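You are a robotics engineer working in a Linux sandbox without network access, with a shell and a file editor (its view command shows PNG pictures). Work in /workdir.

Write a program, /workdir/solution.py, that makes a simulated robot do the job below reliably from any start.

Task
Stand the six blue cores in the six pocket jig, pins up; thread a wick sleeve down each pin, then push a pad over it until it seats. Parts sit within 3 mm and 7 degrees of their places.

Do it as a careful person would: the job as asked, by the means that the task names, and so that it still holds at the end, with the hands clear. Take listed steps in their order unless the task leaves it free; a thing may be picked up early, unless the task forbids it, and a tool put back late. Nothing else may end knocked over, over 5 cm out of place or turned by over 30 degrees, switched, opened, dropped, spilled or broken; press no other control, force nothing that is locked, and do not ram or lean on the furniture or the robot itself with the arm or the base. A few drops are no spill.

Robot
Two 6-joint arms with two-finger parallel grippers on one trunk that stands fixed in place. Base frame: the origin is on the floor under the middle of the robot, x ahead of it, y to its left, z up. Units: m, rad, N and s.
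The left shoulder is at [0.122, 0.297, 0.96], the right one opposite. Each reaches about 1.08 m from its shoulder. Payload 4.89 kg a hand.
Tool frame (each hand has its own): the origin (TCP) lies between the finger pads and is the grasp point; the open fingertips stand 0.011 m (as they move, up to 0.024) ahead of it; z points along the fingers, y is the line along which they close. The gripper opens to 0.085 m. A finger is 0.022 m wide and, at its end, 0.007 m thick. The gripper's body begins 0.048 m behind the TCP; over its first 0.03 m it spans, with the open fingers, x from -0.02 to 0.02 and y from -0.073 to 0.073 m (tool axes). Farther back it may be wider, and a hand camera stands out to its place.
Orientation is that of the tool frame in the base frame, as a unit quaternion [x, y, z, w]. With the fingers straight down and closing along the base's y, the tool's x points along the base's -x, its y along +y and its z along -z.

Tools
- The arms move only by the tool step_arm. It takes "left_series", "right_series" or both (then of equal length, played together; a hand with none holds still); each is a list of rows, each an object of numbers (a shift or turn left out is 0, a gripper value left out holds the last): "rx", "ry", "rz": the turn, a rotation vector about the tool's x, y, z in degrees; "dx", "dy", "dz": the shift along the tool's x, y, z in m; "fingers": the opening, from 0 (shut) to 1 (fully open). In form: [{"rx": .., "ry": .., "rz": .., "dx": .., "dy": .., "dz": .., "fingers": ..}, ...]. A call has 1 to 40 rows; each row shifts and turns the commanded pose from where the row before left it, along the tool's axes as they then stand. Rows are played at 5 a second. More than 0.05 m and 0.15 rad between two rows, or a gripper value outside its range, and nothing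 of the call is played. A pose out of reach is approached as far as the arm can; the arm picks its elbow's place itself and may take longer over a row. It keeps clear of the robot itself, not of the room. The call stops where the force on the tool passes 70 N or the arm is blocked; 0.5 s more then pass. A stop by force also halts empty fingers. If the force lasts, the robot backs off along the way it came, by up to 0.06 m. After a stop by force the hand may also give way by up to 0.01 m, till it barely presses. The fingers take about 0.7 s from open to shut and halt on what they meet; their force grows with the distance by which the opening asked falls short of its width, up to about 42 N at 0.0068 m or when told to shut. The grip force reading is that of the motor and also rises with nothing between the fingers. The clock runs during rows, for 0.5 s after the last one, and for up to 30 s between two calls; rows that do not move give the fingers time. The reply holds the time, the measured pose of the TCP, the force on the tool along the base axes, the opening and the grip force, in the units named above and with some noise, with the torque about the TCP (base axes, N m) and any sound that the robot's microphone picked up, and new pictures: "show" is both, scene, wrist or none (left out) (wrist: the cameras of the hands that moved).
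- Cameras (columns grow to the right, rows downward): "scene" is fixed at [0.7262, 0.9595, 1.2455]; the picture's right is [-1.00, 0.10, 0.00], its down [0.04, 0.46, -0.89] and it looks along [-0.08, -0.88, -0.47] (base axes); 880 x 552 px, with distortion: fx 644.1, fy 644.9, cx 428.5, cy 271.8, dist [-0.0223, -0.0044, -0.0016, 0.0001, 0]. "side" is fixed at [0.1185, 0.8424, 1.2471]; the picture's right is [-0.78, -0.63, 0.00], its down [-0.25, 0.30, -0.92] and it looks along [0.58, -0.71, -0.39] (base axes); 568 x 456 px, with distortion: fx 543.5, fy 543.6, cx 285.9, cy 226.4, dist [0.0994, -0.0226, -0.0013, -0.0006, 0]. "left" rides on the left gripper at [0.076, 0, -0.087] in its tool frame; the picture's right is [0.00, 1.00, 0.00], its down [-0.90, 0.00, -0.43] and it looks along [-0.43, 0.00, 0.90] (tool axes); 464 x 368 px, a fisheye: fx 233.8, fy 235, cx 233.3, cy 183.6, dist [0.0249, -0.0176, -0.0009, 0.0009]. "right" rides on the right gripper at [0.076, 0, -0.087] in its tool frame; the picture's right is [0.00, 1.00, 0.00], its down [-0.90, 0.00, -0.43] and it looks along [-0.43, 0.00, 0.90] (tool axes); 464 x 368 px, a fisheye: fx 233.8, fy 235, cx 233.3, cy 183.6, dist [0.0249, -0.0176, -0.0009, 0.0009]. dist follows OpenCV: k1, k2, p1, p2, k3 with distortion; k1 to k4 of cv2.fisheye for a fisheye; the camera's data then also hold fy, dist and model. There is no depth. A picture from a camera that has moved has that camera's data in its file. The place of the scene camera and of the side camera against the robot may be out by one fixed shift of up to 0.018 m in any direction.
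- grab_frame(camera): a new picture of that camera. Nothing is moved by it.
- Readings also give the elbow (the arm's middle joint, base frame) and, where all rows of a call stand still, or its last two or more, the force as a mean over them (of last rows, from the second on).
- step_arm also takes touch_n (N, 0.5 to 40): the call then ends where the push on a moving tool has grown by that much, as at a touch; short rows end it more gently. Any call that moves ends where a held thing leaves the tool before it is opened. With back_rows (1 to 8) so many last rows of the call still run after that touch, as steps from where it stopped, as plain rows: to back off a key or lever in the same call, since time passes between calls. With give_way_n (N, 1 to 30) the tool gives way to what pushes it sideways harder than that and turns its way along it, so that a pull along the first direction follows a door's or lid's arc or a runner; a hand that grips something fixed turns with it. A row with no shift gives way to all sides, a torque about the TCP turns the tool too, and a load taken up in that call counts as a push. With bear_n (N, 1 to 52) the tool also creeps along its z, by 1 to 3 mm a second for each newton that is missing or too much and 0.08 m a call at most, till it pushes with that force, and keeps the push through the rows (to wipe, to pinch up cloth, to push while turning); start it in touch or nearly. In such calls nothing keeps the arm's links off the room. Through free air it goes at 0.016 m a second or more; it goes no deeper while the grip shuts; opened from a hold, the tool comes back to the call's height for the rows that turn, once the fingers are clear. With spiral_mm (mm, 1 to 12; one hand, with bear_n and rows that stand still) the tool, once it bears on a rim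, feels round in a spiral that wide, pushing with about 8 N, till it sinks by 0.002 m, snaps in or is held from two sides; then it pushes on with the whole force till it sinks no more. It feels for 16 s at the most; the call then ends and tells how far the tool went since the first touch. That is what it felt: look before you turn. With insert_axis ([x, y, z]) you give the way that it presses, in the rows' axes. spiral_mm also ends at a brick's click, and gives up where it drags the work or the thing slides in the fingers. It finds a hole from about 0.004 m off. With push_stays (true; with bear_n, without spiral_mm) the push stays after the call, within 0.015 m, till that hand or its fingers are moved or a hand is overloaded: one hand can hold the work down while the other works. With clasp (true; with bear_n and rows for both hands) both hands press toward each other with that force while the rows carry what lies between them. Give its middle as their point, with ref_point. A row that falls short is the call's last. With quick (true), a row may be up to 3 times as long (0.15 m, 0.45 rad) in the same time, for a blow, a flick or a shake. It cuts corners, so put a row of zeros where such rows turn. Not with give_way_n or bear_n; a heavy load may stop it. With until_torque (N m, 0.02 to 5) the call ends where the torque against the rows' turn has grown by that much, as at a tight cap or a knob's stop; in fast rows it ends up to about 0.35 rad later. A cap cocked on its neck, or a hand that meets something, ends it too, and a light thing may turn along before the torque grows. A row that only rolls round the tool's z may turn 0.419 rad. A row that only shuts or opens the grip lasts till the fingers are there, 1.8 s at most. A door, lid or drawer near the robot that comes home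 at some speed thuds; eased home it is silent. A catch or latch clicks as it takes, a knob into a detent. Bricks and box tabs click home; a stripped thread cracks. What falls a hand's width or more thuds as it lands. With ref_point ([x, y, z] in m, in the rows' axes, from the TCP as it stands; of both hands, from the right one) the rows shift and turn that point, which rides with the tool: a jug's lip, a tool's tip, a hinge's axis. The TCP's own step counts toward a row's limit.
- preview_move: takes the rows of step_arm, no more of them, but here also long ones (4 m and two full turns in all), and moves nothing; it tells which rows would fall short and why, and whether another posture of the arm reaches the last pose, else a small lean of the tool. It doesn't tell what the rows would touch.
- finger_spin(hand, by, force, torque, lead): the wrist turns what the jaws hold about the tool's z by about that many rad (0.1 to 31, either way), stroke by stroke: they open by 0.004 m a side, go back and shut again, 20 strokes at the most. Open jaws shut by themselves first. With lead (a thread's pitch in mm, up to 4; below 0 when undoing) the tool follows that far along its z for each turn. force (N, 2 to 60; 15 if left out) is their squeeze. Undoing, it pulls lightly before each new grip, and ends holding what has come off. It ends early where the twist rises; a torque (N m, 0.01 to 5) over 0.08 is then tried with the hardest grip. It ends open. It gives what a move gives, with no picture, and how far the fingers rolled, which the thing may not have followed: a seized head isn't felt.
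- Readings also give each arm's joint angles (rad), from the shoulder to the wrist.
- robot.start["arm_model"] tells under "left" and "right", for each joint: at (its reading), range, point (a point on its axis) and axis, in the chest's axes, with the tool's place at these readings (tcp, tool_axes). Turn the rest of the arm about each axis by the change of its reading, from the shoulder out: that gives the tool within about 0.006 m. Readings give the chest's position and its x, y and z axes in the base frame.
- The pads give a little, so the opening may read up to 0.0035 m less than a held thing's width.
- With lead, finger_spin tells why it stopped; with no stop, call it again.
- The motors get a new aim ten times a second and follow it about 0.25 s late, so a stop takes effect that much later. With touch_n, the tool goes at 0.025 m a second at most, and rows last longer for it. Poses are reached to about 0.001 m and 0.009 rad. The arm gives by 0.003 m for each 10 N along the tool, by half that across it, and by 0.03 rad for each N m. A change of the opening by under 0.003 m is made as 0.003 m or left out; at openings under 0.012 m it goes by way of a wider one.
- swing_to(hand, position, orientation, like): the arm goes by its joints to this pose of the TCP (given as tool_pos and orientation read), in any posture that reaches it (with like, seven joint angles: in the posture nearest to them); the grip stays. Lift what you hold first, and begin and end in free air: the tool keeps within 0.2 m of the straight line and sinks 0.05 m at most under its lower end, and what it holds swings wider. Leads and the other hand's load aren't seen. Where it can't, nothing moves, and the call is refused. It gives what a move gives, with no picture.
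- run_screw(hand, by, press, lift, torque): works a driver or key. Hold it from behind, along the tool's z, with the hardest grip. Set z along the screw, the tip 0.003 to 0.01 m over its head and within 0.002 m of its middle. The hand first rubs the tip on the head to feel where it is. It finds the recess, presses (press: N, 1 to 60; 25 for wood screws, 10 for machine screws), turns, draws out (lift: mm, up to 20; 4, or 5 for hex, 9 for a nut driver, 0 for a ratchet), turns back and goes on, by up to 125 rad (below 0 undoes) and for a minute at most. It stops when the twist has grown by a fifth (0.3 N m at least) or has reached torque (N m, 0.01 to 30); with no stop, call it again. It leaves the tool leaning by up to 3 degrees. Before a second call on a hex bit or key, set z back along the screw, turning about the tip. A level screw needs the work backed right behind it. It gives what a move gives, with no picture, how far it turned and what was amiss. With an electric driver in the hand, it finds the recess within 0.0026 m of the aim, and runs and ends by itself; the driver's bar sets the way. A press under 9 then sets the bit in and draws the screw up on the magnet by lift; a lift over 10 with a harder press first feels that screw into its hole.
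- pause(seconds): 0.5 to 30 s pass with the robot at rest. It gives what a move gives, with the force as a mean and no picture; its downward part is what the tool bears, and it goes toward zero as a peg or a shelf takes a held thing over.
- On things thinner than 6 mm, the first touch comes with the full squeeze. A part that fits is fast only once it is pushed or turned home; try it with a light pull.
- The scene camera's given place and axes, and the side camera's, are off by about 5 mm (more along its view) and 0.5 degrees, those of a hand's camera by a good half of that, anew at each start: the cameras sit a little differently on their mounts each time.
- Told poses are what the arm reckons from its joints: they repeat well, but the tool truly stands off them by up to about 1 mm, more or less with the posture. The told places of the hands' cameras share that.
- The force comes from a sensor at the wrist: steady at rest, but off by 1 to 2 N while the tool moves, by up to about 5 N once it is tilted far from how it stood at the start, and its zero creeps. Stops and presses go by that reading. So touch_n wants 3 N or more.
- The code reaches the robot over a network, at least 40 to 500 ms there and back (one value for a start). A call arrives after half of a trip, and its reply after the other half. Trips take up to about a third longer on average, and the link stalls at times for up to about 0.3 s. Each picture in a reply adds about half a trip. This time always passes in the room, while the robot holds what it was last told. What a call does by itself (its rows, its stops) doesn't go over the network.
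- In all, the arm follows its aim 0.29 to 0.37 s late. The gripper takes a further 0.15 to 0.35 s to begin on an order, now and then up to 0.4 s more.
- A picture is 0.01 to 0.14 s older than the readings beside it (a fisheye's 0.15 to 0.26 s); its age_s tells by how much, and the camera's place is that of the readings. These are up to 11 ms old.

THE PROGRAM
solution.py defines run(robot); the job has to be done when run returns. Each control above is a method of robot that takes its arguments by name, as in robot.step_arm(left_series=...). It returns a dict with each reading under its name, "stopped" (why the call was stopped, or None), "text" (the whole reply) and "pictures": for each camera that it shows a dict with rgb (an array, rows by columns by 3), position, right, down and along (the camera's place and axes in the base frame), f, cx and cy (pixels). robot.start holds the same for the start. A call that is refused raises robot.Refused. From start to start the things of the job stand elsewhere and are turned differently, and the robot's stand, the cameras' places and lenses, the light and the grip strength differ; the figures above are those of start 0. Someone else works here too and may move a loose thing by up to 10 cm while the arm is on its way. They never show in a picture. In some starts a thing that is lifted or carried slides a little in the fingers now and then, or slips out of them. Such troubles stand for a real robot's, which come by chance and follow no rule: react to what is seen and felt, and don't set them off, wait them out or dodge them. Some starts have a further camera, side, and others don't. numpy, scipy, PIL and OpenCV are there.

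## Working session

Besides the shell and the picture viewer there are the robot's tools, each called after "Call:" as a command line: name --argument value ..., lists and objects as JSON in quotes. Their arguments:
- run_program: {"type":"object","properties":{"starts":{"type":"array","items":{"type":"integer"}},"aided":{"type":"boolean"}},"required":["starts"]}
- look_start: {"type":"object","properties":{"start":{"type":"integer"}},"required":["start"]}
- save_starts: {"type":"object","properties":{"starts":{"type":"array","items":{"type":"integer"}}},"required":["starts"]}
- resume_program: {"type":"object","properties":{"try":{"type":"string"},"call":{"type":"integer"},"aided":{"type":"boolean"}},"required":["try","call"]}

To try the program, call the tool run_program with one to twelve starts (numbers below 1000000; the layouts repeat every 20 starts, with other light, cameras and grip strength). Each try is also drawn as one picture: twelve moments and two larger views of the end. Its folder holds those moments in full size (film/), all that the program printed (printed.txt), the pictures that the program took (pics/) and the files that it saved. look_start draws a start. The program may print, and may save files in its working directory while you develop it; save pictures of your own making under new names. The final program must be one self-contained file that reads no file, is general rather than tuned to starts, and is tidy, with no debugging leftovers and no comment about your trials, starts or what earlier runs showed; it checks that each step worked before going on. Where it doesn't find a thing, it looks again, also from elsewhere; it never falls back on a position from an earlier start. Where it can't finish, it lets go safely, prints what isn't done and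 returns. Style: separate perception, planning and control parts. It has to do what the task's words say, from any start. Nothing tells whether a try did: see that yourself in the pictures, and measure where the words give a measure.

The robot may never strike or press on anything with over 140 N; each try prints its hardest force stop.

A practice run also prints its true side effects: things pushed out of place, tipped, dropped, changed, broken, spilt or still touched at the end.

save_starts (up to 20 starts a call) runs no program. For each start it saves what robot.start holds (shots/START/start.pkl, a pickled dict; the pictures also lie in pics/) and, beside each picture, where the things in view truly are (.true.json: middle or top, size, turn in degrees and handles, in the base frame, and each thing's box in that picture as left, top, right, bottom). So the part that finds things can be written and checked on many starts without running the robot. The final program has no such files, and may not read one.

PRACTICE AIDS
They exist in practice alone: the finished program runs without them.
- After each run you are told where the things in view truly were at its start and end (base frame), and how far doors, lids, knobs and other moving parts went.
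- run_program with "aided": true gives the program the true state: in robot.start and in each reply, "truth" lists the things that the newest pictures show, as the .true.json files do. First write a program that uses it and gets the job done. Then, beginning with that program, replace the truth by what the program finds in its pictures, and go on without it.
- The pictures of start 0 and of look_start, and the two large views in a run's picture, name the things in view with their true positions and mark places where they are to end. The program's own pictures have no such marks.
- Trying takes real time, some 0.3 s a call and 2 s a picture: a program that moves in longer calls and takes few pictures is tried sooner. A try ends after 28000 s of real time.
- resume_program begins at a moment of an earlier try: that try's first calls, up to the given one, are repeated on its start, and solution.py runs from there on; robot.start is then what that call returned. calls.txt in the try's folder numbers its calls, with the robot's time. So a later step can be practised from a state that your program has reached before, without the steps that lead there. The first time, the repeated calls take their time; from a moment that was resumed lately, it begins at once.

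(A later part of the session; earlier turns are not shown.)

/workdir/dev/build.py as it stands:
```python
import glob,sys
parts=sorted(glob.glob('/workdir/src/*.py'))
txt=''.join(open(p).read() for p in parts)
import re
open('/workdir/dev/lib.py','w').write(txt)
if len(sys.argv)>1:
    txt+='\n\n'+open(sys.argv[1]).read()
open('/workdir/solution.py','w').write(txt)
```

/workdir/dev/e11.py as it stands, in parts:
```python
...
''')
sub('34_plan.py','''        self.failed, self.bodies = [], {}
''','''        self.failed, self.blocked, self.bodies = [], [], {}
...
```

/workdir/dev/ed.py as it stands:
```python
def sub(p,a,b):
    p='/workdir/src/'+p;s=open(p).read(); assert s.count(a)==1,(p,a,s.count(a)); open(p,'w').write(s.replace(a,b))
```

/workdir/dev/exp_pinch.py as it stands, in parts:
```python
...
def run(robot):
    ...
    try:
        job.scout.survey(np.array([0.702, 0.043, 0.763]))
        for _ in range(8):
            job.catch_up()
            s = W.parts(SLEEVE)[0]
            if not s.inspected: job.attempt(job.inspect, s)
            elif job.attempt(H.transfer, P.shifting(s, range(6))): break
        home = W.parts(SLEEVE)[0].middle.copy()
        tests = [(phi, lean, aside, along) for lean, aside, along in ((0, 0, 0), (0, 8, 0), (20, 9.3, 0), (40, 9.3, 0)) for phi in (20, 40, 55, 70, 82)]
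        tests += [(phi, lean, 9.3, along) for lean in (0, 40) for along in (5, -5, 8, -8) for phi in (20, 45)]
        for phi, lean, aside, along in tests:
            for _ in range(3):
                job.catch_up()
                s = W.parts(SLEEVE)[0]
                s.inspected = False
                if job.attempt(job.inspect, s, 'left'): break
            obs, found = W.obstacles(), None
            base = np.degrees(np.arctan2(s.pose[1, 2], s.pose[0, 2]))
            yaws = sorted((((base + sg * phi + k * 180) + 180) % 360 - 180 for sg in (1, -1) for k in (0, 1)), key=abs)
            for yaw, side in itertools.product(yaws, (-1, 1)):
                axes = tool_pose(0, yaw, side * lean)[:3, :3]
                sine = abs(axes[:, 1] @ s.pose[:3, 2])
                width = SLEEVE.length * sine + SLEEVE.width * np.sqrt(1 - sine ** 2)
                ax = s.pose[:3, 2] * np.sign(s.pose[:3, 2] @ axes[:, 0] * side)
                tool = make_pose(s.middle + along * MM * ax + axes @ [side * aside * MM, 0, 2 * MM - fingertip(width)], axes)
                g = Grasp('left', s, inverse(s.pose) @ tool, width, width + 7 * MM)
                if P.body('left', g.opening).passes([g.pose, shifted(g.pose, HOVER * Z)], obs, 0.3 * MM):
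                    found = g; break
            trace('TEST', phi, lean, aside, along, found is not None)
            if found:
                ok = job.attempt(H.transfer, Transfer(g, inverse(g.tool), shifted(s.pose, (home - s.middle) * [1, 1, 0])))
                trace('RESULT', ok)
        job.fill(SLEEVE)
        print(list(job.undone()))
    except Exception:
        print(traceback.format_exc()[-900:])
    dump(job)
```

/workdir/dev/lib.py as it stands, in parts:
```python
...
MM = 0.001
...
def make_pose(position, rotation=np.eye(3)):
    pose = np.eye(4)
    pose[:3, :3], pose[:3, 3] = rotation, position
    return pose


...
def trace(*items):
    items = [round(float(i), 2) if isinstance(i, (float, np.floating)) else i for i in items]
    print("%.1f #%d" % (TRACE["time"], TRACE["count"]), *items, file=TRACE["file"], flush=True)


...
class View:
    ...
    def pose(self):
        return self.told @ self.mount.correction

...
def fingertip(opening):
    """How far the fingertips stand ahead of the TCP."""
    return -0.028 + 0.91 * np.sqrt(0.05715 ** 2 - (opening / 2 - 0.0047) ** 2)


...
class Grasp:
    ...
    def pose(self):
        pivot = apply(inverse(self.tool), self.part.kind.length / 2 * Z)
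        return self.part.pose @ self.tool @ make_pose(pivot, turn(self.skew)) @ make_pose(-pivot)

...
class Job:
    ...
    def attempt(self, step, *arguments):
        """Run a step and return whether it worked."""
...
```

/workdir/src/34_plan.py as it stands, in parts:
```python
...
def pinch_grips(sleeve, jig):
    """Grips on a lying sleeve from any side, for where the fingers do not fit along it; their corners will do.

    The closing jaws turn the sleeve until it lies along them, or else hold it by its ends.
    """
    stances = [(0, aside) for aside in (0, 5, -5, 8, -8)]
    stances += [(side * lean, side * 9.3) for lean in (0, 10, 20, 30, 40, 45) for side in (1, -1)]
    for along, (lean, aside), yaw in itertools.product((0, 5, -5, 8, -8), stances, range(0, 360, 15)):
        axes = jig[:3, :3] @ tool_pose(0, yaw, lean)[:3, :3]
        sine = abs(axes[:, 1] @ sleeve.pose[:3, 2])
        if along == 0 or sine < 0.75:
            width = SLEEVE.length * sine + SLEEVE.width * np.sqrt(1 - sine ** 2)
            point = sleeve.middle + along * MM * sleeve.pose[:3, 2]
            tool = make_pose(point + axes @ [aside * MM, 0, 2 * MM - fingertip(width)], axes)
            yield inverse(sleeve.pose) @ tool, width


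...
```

```bash
cd /workdir; python3 - <<'EOF'
import re
T=open('runs/035_start522/trace.txt').read().split('\n'); M={int(l.split()[0]):l for l in open('runs/035_start522/moves.txt')}
cur=None
for l in T:
    if 'TEST' in l: print(); print(l.split('TEST')[1],end=' | ')
    elif '  down' in l:
        n=int(l.split()[1][1:]); g=M[n+1].split(']')[-2].split('[')[0].split(); print('down',l.split('down')[1].strip(),'grip',re.findall(r'\] (0\.\d+) (\S+)',M[n+1])[-1],'F',re.findall(r'\[[^\]]*,[^\]]*\]',M[n+1])[0],end=' ')
    elif '  held' in l: print('held',l.split('T:')[1][:50],end=' ')
    elif 'SETBACK' in l: print('!!',l.split('SETBACK')[1][:32],end=' ')
print()
for l in M.values():
    if '70 N' in l or 'limit' in l or ('stopped' in l and 'changed by' not in l): print(l[:260])
EOF
```

```text
down [ 0.3   0.06 -0.71] grip ('0.0223', '39.6') F [0.2, 0.4, 2.3] held [ 0.4  0.2 -0.1] yaw 84/-89 tilt 91/90 
 20 0 0 0 True | down [-0.09 -0.1  -0.39] grip ('0.0056', '38.2') F [0.1, 0.2, 1.6] held [-1.1 -0.4 -1.4] yaw 113/89 tilt 89/90 
 40 0 0 0 True | down [-0.6   0.35 -0.27] grip ('0.0168', '0.0') F [-1.0, -0.3, 5.9] !!  the fingers did not get a good  !!  a sleeve is not where it was se 
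 55 0 0 0 True | down [-0.7   0.29 -0.72] grip ('0.0056', '38.1') F [0.9, -1.0, 2.0] held [1.1 1.7 8.3] yaw -37/87 tilt 88/90 
 70 0 0 0 True | down [0.05 0.01 0.45] grip ('0.0223', '39.7') F [0.8, 0.0, 0.5] held [-1.1  1.   1.3] yaw -38/142 tilt 86/90 
 82 0 0 0 True | down [-0.01 -0.08 -0.26] grip ('0.0223', '40.3') F [0.6, 0.0, 0.6] held [-0.7  1.   1. ] yaw -38/141 tilt 93/90 
 20 0 8 0 True | !!  a sleeve seems to have moved 
 40 0 8 0 True | down [ 0.34 -0.63  0.29] grip ('0.0', '29.9') F [0.4, -0.2, 6.8] !!  the fingers did not get a good  
 55 0 8 0 True | down [-0.29  0.16 -0.02] grip ('0.0056', '38.1') F [0.4, 0.7, 2.2] held [-6.4  2.9 15.7] yaw -131/120 tilt 77/90 
 70 0 8 0 True | down [0.13 0.65 0.36] grip ('0.0223', '39.5') F [-0.2, 0.1, 0.8] held [ 0.2 -0.3 -0.1] yaw -118/65 tilt 88/90 
 82 0 8 0 True | down [-0.64 -0.19 -0.71] grip ('0.0223', '39.7') F [0.1, 0.6, 3.3] held [-0.3 -0.2 -0.5] yaw -125/64 tilt 88/90 
 20 20 9.3 0 True | down [ 0.4  -0.21  0.17] grip ('0.0056', '37.7') F [0.2, -1.7, 0.2] held [-1.1  0.6  1.6] yaw -99/62 tilt 82/90 
 40 20 9.3 0 True | down [-0.54 -0.37  0.73] grip ('0.0', '29.9') F [0.8, -0.4, 8.4] !!  the fingers did not get a good  
 55 20 9.3 0 True | down [-0.27  0.54  0.27] grip ('0.0', '29.6') F [0.0, -1.5, 8.5] !!  the fingers did not get a good  
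 70 20 9.3 0 True | down [ 0.66  0.12 -0.59] grip ('0.0053', '38.7') F [1.1, -0.3, 1.2] held [0.  0.1 7.8] yaw -36/74 tilt 90/90 
 82 20 9.3 0 True | down [-0.09 -0.08 -0.33] grip ('0.0223', '39.4') F [-0.2, -1.3, 1.1] held [-3.3  1.6  2. ] yaw -36/143 tilt 90/90 
 20 40 9.3 0 True | down [0.68 0.5  0.51] grip ('0.0056', '38.0') F [1.2, -0.5, 1.2] held [-0.4 -0.2  3. ] yaw -60/143 tilt 90/90 
 40 40 9.3 0 True | down [-0.42  0.32 -0.87] grip ('0.0056', '38.2') F [-0.4, -2.0, 4.5] held [-0.3 -0.2 -2.8] yaw -98/121 tilt 89/90 
 55 40 9.3 0 True | down [ 0.55 -0.26 -0.1 ] grip ('0.0', '32.5') F [-3.9, 0.6, 11.6] !!  the fingers did not get a good  
 70 40 9.3 0 True | down [ 0.58  0.04 -0.46] grip ('0.0216', '40.0') F [1.8, -1.0, 1.2] held [-1.1 -1.5  2. ] yaw 83/70 tilt 74/90 
 82 40 9.3 0 True | down [ 0.04 -0.44  0.18] grip ('0.0223', '40.4') F [2.7, 0.2, 1.7] held [-0.4 -0.1 -0.2] yaw 77/78 tilt 90/90 
 20 0 9.3 5 True | !!  a sleeve seems to have moved 
 45 0 9.3 5 True | down [-0.33 -0.18  0.78] grip ('0.0053', '37.2') F [0.6, 0.0, 1.5] held [-1.8 -5.7 -0.5] yaw 122/77 tilt 90/90 
 20 0 9.3 -5 True | down [0.27 0.55 0.59] grip ('0.0053', '37.2') F [0.9, -0.3, 0.8] held [ 0.3 -1.9  0.4] yaw 103/123 tilt 90/90 
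 45 0 9.3 -5 False | 
 20 0 9.3 8 True | down [ 0.34 -0.59  0.36] grip ('0.0056', '38.0') F [0.4, -0.3, 0.3] held [-1.5  4.3  9.9] yaw 80/104 tilt 87/90 
 45 0 9.3 8 True | down [0.47 0.05 0.87] grip ('0.0', '25.1') F [1.2, -1.0, 4.8] !!  the fingers did not get a good  
 20 0 9.3 -8 True | down [-0.6   0.16  0.46] grip ('0.0056', '37.9') F [0.8, 0.1, 0.0] held [-0.4 -2.7  0.4] yaw 102/122 tilt 90/90 
 45 0 9.3 -8 False | 
 20 40 9.3 5 True | down [ 0.48 -0.   -0.28] grip ('0.0056', '38.1') F [0.1, -1.9, 0.5] held [0.9 1.5 1.4] yaw 81/102 tilt 76/90 
 45 40 9.3 5 True | down [ 0.19  0.07 -0.18] grip ('0.0056', '37.8') F [1.5, -1.0, 0.5] held [-0.9 -4.5  4.5] yaw 119/81 tilt 69/90 
 20 40 9.3 -5 True | down [0.03 0.05 0.15] grip ('0.0056', '37.2') F [0.5, -1.5, 1.0] held [ 2.3 -1.4 -0.2] yaw 105/126 tilt 90/90 
 45 40 9.3 -5 True | down [ 0.75 -0.61  0.52] grip ('0.0053', '37.1') F [-0.8, -1.6, 4.5] held [-3.3 -1.2  2.3] yaw 73/107 tilt 90/90 
 20 40 9.3 8 True | down [-0.15  0.15 -0.04] grip ('0.0056', '38.1') F [0.9, -3.1, 3.6] held [ 0.3 -3.5 -2.3] yaw 101/72 tilt 90/90 
 45 40 9.3 8 True | down [ 0.82 -0.1  -0.29] grip ('0.0', '32.3') F [-0.8, -2.0, 0.4] !!  the fingers did not get a good  
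 20 40 9.3 -8 True | down [ 0.18 -0.73  0.52] grip ('0.0056', '37.4') F [-0.2, -2.0, 1.0] held [2.1 2.3 1.4] yaw -121/44 tilt 96/90 
 45 40 9.3 -8 True | down [ 0.46  0.3  -0.44] grip ('0.0', '30.0') F [-2.0, -1.8, 4.4] !!  the fingers did not get a good  down [-0.3  -0.07  0.23] grip ('0.0053', '37.8') F [0.9, -1.0, -0.8] held [ 0.2 -0.   0.1] yaw 135/90 tilt 0/0 
39 1135.6 left 1 [0.0] {} [610.7 -11.9 788.4] [-1.0, -0.3, 5.9] 0.0168 0.0 stopped in row 1 (left hand): the force on the tool passed its limit a []
```

```bash
cd /workdir; grep -B6 "seems to have moved" runs/035_start522/trace.txt | cut -c1-190; grep confirm runs/035_start522/trace.txt | awk '{printf "%s ", $4}'; cd dev; cat > /tmp/e5.py <<'EOF'
from ed import sub
sub('34_plan.py','''    The closing jaws turn the sleeve until it lies along them, or else hold it by its ends.
    """''','''    The closing jaws turn it until they hold it by its sides or by its ends. Half way between, it would spring out.
    """''')
sub('34_plan.py','''        if along == 0 or sine < 0.75:''','''        if sine < 0.42 or (sine > 0.935 and along == 0):''')
EOF
PYTHONPATH=. python3 /tmp/e5.py; python3 build.py exp_job.py; cd ..;  (timeout 570 python3 dev/t_hem2.py s cab 40 > /tmp/h1.txt 2>&1 &  timeout 570 python3 dev/t_hem2.py s near 80 > /tmp/h2.txt 2>&1; wait); cat /tmp/h1.txt /tmp/h2.txt
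```

```text
1314.0 #91   laid -0.09
1317.4 #93 RESULT True
1329.3 #96   inspect sleeve True 3 0.53 T:[0.3 0.6 0.1] yaw -38/141 tilt 90/90 [0.53 0.53 0.69 0.29]
1329.3 #96 TEST 20 0 8 0 True
1329.3 #96 transfer sleeve left None [-68.99 131.3    2.88] tool z [-0.  0. -1.] x [-0.86 -0.51 -0.  ] 13.16 20.16 [0. 0. 0.] False
1334.1 #97   confirm 0.3 [ 1.13 -0.71  0.27] T:[-0.9  1.4 -0.2] yaw -38/141 tilt 90/90
1334.1 #97 SETBACK a sleeve seems to have moved
--
1766.0 #237   laid 0.13
1769.4 #239 RESULT True
1779.2 #242   inspect sleeve True 3 0.57 T:[-0.4 -0.1  0.1] yaw 77/78 tilt 90/90 [0.57 0.57 1.5  0.2 ]
1779.2 #242 TEST 20 0 9.3 5 True
1779.2 #242 transfer sleeve left None [-69.26 133.64   2.88] tool z [-0. -0. -1.] x [-0.99 -0.14 -0.  ] 13.16 20.16 [0. 0. 0.] False
1783.4 #243   confirm 0.28 [-0.08  0.62  0.03] T:[-0.3 -0.8  0. ] yaw 77/78 tilt 90/90
1783.4 #243 SETBACK a sleeve seems to have moved
0.68 0.44 0.49 0.68 0.5 0.38 0.3 0.33 0.36 0.49 0.68 0.54 0.43 0.6 0.55 0.4 0.4 0.41 0.43 0.43 0.45 0.28 0.45 0.47 0.34 0.34 0.43 0.49 0.46 0.46 0.43 0.58 0.41 0.61 0.44 0.77 2 none at [ -32. -180.    3.] axis 18 jigx 0.74
4 none at [  -1. -194.    3.] axis 163 jigx 0.79
7 none at [ 241. -189.    3.] axis 58 jigx 0.84
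8 none at [ 185. -185.    3.] axis 44 jigx 0.69
9 none at [ -29. -189.    3.] axis 150 jigx 0.89
11 none at [  35. -176.    3.] axis 33 jigx 0.69
12 none at [ 178. -204.    3.] axis 4 jigx 0.74
0 none at [   8. -195.    3.] axis 117 jigx 0.84
1 none at [  -9. -185.    3.] axis 152 jigx 0.79
3 none at [ 143. -178.    3.] axis 132 jigx 0.79
6 none at [  82. -183.    3.] axis 135 jigx 0.89
8 none at [  90. -195.    3.] axis 131 jigx 0.69
9 none at [  19. -199.    3.] axis 40 jigx 0.89
12 none at [ 160. -190.    3.] axis 150 jigx 0.74
13 none at [ 107. -179.    3.] axis 48 jigx 0.84
14 none at [  76. -198.    3.] axis 167 jigx 0.74
15 none at [  -4. -181.    3.] axis 125 jigx 0.79
16 none at [  27. -176.    3.] axis 141 jigx 0.84
17 none at [ 243. -185.    3.] axis 140 jigx 0.69
18 none at [  50. -194.    3.] axis 8 jigx 0.84
['s', 'cab', '40'] {'w24': 4, 'w12': 1, 'none': 20, 'w24o': 4, 'w8o': 6, 'w16': 1, 'w12o': 1, 'direct': 3} max time 4
1 none at [-91.  23.   9.] axis 152 jigx 0.79
5 none at [47. 26.  9.] axis 44 jigx 0.79
6 none at [-19. -27.   9.] axis 51 jigx 0.89
11 none at [-48. -26.   9.] axis 119 jigx 0.69
17 none at [-68.  24.   9.] axis 39 jigx 0.69
6 none at [-69. -62.   3.] axis 38 jigx 0.89
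7 none at [-101.  -43.    3.] axis 22 jigx 0.84
16 none at [-56. -25.   9.] axis 139 jigx 0.84
17 none at [-11. -28.   9.] axis 154 jigx 0.69
2 none at [-51. -53.   3.] axis 8 jigx 0.74
11 none at [-79.  25.   9.] axis 141 jigx 0.69
12 none at [-37. -24.   9.] axis 151 jigx 0.74
13 none at [-127.  -27.    9.] axis 37 jigx 0.84
16 none at [195.  37.   7.] axis 112 jigx 0.84
7 none at [76. 23.  9.] axis 145 jigx 0.84
17 none at [-104.  -19.    9.] axis 29 jigx 0.69
18 none at [-33. -29.   9.] axis 132 jigx 0.84
['s', 'near', '80'] {'w24': 22, 'none': 17, 'direct': 19, 'w8': 11, 'w12': 10, 'w16': 1} max time 11
```

```bash
cd /workdir/dev; python3 - <<'EOF'
s=open('exp_pinch.py').read()
a=s.index("        tests = [("); b=s.index("        for phi, lean, aside, along in tests")
s=s[:a]+'''        tests = [(phi, lean, aside, 0, d) for lean, aside in ((0, 0), (0, 5), (0, 8)) for d in (5, -5, 8, -8) for phi in (38, 53)]
        tests += [(phi, lean, 9.3, 0, d) for lean in (20, 40) for d in (6, -6) for phi in (38, 53)]
'''+s[b:]
s=s.replace("for phi, lean, aside, along in tests","for phi, lean, aside, along, d in tests")
s=s.replace("sine ** 2)\n","sine ** 2) + 2 * abs(d) * MM\n")
s=s.replace("[side * aside * MM, 0, 2 * MM","[side * aside * MM, d * MM * np.sign((s.pose[:3, 2] @ axes[:, 0]) * (s.pose[:3, 2] @ axes[:, 1]) * side), 2 * MM")
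s=s.replace("tool = make_pose(s.middle","tool = make_pose(s.middle").replace("- fingertip(width)]","- fingertip(6 * MM)]")
s=s.replace("trace('TEST', phi, lean, aside, along,","trace('TEST', phi, lean, aside, along, d,")
s=s.replace("ok = job.attempt(H.transfer","job.scout.confirm = lambda part, view: True\n                ok = job.attempt(H.transfer")
open('exp_pinch.py','w').write(s)
EOF
python3 build.py exp_pinch.py; cat > t_pin.py <<'EOF'
import re,sys
D='/workdir/runs/'+sys.argv[1]
T=open(D+'/trace.txt').read().split('\n'); M={int(l.split()[0]):l for l in open(D+'/moves.txt')}
for l in T:
    if 'TEST' in l: print(); print(l.split('TEST')[1],end=' | ')
    elif '  down' in l:
        n=int(l.split()[1][1:]); print('grip',re.findall(r'\] (0\.\d+) (\S+)',M[n+1])[-1],'F',re.findall(r'\[[^\]]*,[^\]]*\]',M[n+1])[0],end=' ')
    elif '  held' in l: print('held',l.split('T:')[1][:50],end=' ')
    elif 'SETBACK' in l: print('!!',l.split('SETBACK')[1][:32],end=' ')
    elif 'inspect sleeve True' in l: pass
print()
for l in M.values():
    if ('stopped' in l and 'changed by' not in l): print(l[:200])
EOF
```

```text
(no output)
```

Call:
resume_program --try "026_start522" --call 270 --aided true

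```text
start 522: the program ran to its end; ended at 2496 s after 409 calls; force stops 0; side effects: none; picture: runs/036_start522/film.png
truly, at the start (base frame, m): blue core middle [0.612, 0.421, 0.773], turned 100.0 degrees; blue core middle [0.617, 0.365, 0.773], turned 96.0 degrees; blue core middle [0.623, 0.309, 0.773], turned 89.0 degrees; blue core middle [0.706, 0.43, 0.773], turned -86.0 degrees; blue core middle [0.712, 0.374, 0.773], turned -91.0 degrees; blue core middle [0.717, 0.318, 0.773], turned -82.0 degrees; long wick sleeve middle [0.676, -0.12, 0.776], turned -85.0 degrees; bored pad middle [0.672, -0.381, 0.769], turned -167.0 degrees; bored pad middle [0.623, 0.188, 0.769], turned 167.0 degrees; bored pad middle [0.591, 0.131, 0.769], turned 52.0 degrees; bored pad middle [0.679, 0.192, 0.769], turned -48.0 degrees; bored pad middle [0.865, 0.072, 0.769], turned 136.0 degrees; bored pad middle [0.572, -0.229, 0.769], turned 51.0 degrees; wick holder middle [0.668, -0.035, 0.766], turned -85.0 degrees; sample stand middle [0.745, -0.204, 0.806], turned -90.0 degrees; shallow core tray middle [0.664, 0.369, 0.767], turned -85.0 degrees
truly, at the end (base frame, m): blue core middle [0.74, 0.132, 0.806], turned -90.0 degrees; long wick sleeve middle [0.741, 0.18, 0.823], turned -81.0 degrees; blue core middle [0.74, 0.036, 0.806], turned -90.0 degrees; long wick sleeve middle [0.697, -0.058, 0.771], turned -66.0 degrees; blue core middle [0.74, -0.06, 0.806], turned -90.0 degrees; long wick sleeve middle [0.74, 0.132, 0.823], turned -82.0 degrees; blue core middle [0.74, 0.083, 0.806], turned -90.0 degrees; long wick sleeve middle [0.74, 0.084, 0.823], turned -83.0 degrees; blue core middle [0.74, -0.013, 0.806], turned -90.0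 degrees; long wick sleeve middle [0.74, 0.036, 0.823], turned -76.0 degrees; blue core middle [0.74, 0.18, 0.806], turned -90.0 degrees; long wick sleeve middle [0.74, -0.013, 0.823], turned -108.0 degrees; bored pad middle [0.672, -0.381, 0.769], turned -167.0 degrees; bored pad middle [0.623, 0.188, 0.769], turned 167.0 degrees; bored pad middle [0.591, 0.131, 0.769], turned 52.0 degrees; bored pad middle [0.679, 0.192, 0.769], turned -48.0 degrees
truly, parts that move: belt stop key slides from 0 (shut) to 5 (open) mm: -0 at the start, -0 to -0 on the way, -0 at the end; counter zero key slides from 0 (shut) to 5 (open) mm: -0 at the start, -0 to -0 on the way, -0 at the end; emergency stop slides from 0 (shut) to 9 (open) mm: -0 at the start, -0 to -0 on the way, -0 at the end; belt start key slides from 0 (shut) to 5 (open) mm: -0 at the start, -0 to -0 on the way, -0 at the end
Setback: the fingers did not get a good hold of a sleeve.
Setback: the fingers did not get a good hold of a sleeve.
Setback: the fingers did not get a good hold of a sleeve.
Setback: a sleeve is not where it was seen.
Setback: the fingers did not get a good hold of a sleeve.
Setback: a sleeve is not where it was seen.
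Setback: the fingers did not get a good hold of a sleeve.
Setback: the fingers did not get a good hold of a sleeve.
Setback: the fingers did not get a good hold of a sleeve.
Setback: the fingers did not get a good hold of a sleeve.
Setback: the fingers did not get a good hold of a sleeve.
Setback: the sleeve is missing from pocket 1.
Setback: no sleeve is within reach.
Setback: no sleeve is within reach.
Setback: no sleeve is within reach.
Setback: no sleeve is within reach.
Setback: no sleeve is within reach.
Setback: no sleeve is within reach.
Setback: no sleeve is within reach.
Setback: no sleeve is within reach.
['pocket 1 has no sleeve, no pad', 'pocket 2 has no pad', 'pocket 3 has no pad', 'pocket 4 has no pad', 'pocket 5 has no pad', 'pocket 6 has no pad']
```

```bash
cd /workdir; ls; ls runs | tail -20; python3 dev/t_pin.py 036_start522; tail -40 runs/036_start522/trace.txt
```

```text
dev
old
pics
runs
shots
solution.py
src
start0
026_start529
026_start530
026_start531
028_start522
029_start612
029_start613
029_start614
029_start615
029_start616
029_start617
029_start618
029_start619
029_start620
029_start621
031_start620
032_start620
033_start620
034_start620
035_start522
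036_start522
grip ('0.0223', '39.8') F [0.4, -0.5, 0.7] held [0.1 0.6 0.4] yaw 87/-90 tilt 90/90 
 38 0 0 0 5 True | grip ('0.0', '30.1') F [-0.7, 0.2, 8.8] !!  the fingers did not get a good  
 53 0 0 0 5 True | grip ('0.0053', '37.5') F [0.6, -0.7, 0.4] held [-2.4  7.3  0. ] yaw 48/115 tilt 95/90 
 38 0 0 0 -5 True | grip ('0.0', '30.9') F [-1.2, -0.8, 8.3] !!  the fingers did not get a good  
 53 0 0 0 -5 True | grip ('0.0053', '37.4') F [0.6, -0.8, 2.1] held [-5.6 -1.8 12.6] yaw 49/102 tilt 90/90 
 38 0 0 0 8 True | grip ('0.0053', '37.3') F [0.4, -0.3, 0.5] held [-7.9 -7.8  7.3] yaw -100/50 tilt 87/90 
 53 0 0 0 8 True | grip ('0.0053', '37.2') F [0.2, -1.2, 3.2] held [ 6.1 -5.2 -2.3] yaw 141/88 tilt 90/90 
 38 0 0 0 -8 True | grip ('0.0056', '37.8') F [0.6, -1.4, 2.3] held [ 8.8 -5.9  1.3] yaw 107/141 tilt 96/90 
 53 0 0 0 -8 False | 
 38 0 5 0 5 True | grip ('0.0056', '38.7') F [0.6, 0.0, 1.0] held [-0.  -5.3 -1.7] yaw 65/102 tilt 90/90 
 53 0 5 0 5 True | grip ('0.0056', '37.9') F [0.4, -0.8, 0.4] held [-6.6 -8.3  1.5] yaw -64/65 tilt 90/90 
 38 0 5 0 -5 True | grip ('0.0056', '38.0') F [-0.1, 0.4, 1.4] held [-0.1 -4.9 -0.4] yaw -100/118 tilt 90/90 
 53 0 5 0 -5 True | grip ('0.0', '31.7') F [0.8, 0.1, -0.1] !!  the fingers did not get a good  !!  a sleeve is not where it was se 
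 38 0 5 0 8 False | 
 53 0 5 0 8 False | 
 38 0 5 0 -8 False | 
 53 0 5 0 -8 True | grip ('0.0', '28.5') F [0.3, -0.2, 0.1] !!  the fingers did not get a good  !!  a sleeve is not where it was se 
 38 0 8 0 5 False | 
 53 0 8 0 5 False | 
 38 0 8 0 -5 False | 
 53 0 8 0 -5 False | 
 38 0 8 0 8 False | 
 53 0 8 0 8 False | 
 38 0 8 0 -8 True | grip ('0.0', '30.1') F [0.0, 1.0, 8.5] !!  the fingers did not get a good  
 53 0 8 0 -8 False | 
 38 20 9.3 0 6 True | grip ('0.0056', '37.8') F [0.6, 1.0, 0.8] held [0.3 6.5 1.5] yaw -90/59 tilt 87/90 
 53 20 9.3 0 6 True | grip ('0.0056', '37.7') F [-0.2, -0.2, 3.5] held [  2.3 -10.6   5.9] yaw 46/98 tilt 89/90 
 38 20 9.3 0 -6 True | grip ('0.0', '30.2') F [-0.6, -1.4, 10.0] !!  the fingers did not get a good  
 53 20 9.3 0 -6 True | grip ('0.0', '29.9') F [0.6, -1.0, 10.2] !!  the fingers did not get a good  
 38 40 9.3 0 6 True | grip ('0.0056', '37.4') F [-0.5, -1.6, 3.0] held [-3.9  8.5 -0.5] yaw 65/99 tilt 90/90 
 53 40 9.3 0 6 True | grip ('0.0056', '38.2') F [1.5, -2.2, 3.3] held [ -4.5 -10.   -2.8] yaw -51/64 tilt 88/90 
 38 40 9.3 0 -6 True | grip ('0.0', '32.3') F [0.1, -1.5, 1.3] !!  the fingers did not get a good  
 53 40 9.3 0 -6 True | grip ('0.0', '30.0') F [-0.1, -1.1, 7.3] !!  the fingers did not get a good  grip ('0.0056', '38.8') F [0.5, -1.5, -0.4] held [-3.2  0.4  0. ] yaw -65/90 tilt 6/0 !!  the sleeve is missing from pock !!  no sleeve is within reach !!  no sleeve is within reach !!  no sleeve is within reach !!  no sleeve is within reach !!  no sleeve is within reach !!  no sleeve is within reach !!  no sleeve is within reach !!  no sleeve is within reach 
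2417.7 #393 stock pad [50.36 88.58  8.73]
2417.7 #393 stock pad [127.85 117.1    8.73]
2417.7 #393 stock pad [131.67  60.43   8.73]
2417.7 #393 stock pad [ 70.93 149.16   8.73]
2417.7 #393 stock pad [-441.45   66.95    8.73]
2417.7 #393 stock sleeve [-118.21   42.26   11.  ]
2444.1 #397   inspect sleeve True 3 0.43 T:[-0.7  0.7 -0. ] yaw -66/0 tilt 0/0 [ 0.41  0.41  2.49 -0.02]
2444.1 #397 SETBACK no sleeve is within reach
2472.5 #405 holder rack 74.27 0.73
2472.5 #405 holder tray 33.59 0.42
2472.5 #405   racked 0.39 False
2472.5 #405   racked 0.48 False
2472.5 #405   racked 0.65 False
2472.5 #405   racked 0.45 False
2472.5 #405   racked 0.42 False
2472.5 #405   racked 0.33 False
2472.5 #405   spot pad [ 572.93 -229.64  774.05] [0.72 0.72 1.48 1.19]
2472.5 #405   spot pad [592.62 130.35 774.05] [0.7  0.7  0.4  1.46]
2472.5 #405   spot pad [624.15 187.33 774.05] [0.74 0.74 3.66 0.28]
2472.5 #405   spot pad [ 671.85 -382.69  774.05] [0.82 0.82 1.08 1.97]
2472.5 #405   spot pad [651.11 107.82 774.05] [0.83 0.83 0.46 1.25]
2472.5 #405   spot pad [679.65 190.3  774.05] [ 0.77  0.77 90.23 -0.7 ]
2472.5 #405   spot pad [ 572.68 -229.81  768.78] [0.72 0.72 1.11 1.19]
2472.5 #405   spot pad [651.53 109.68 768.78] [0.83 0.83 0.45 1.25]
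2472.5 #405   spot pad [623.04 187.18 768.78] [0.74 0.74 3.45 0.19]
2472.5 #405   spot pad [679.72 190.97 768.78] [ 0.77  0.77 90.29 -0.83]
2472.5 #405   spot pad [590.95 130.28 768.78] [0.7  0.7  0.89 1.48]
2472.5 #405   spot pad [ 672.89 -382.14  768.78] [0.82 0.82 1.03 1.96]
2472.5 #405   spot sleeve [697.52 -58.71 774.05] [0.47 0.47 1.9  0.04]
2472.5 #405   spot sleeve [699.02 -58.71 764.05] [ 0.48  0.48  2.17 -0.03]
2472.5 #405   spot sleeve [697.66 -58.72 771.05] [0.48 0.48 2.02 0.01]
2472.5 #405 stock pad [49.3  88.64  8.73]
2472.5 #405 stock pad [-440.97   66.94    8.73]
2472.5 #405 stock pad [132.29  60.7    8.73]
2472.5 #405 stock pad [128.17 117.08   8.73]
2472.5 #405 stock pad [-288.82  167.12    8.73]
2472.5 #405 stock pad [ 71.34 148.92   8.73]
2472.5 #405 stock sleeve [-117.76   40.99   11.  ]
2495.9 #409   inspect sleeve True 3 0.43 T:[-0.5  0.8 -0. ] yaw -66/-0 tilt 0/0 [ 0.4   0.4   2.41 -0.01]
2495.9 #409 SETBACK no sleeve is within reach
```

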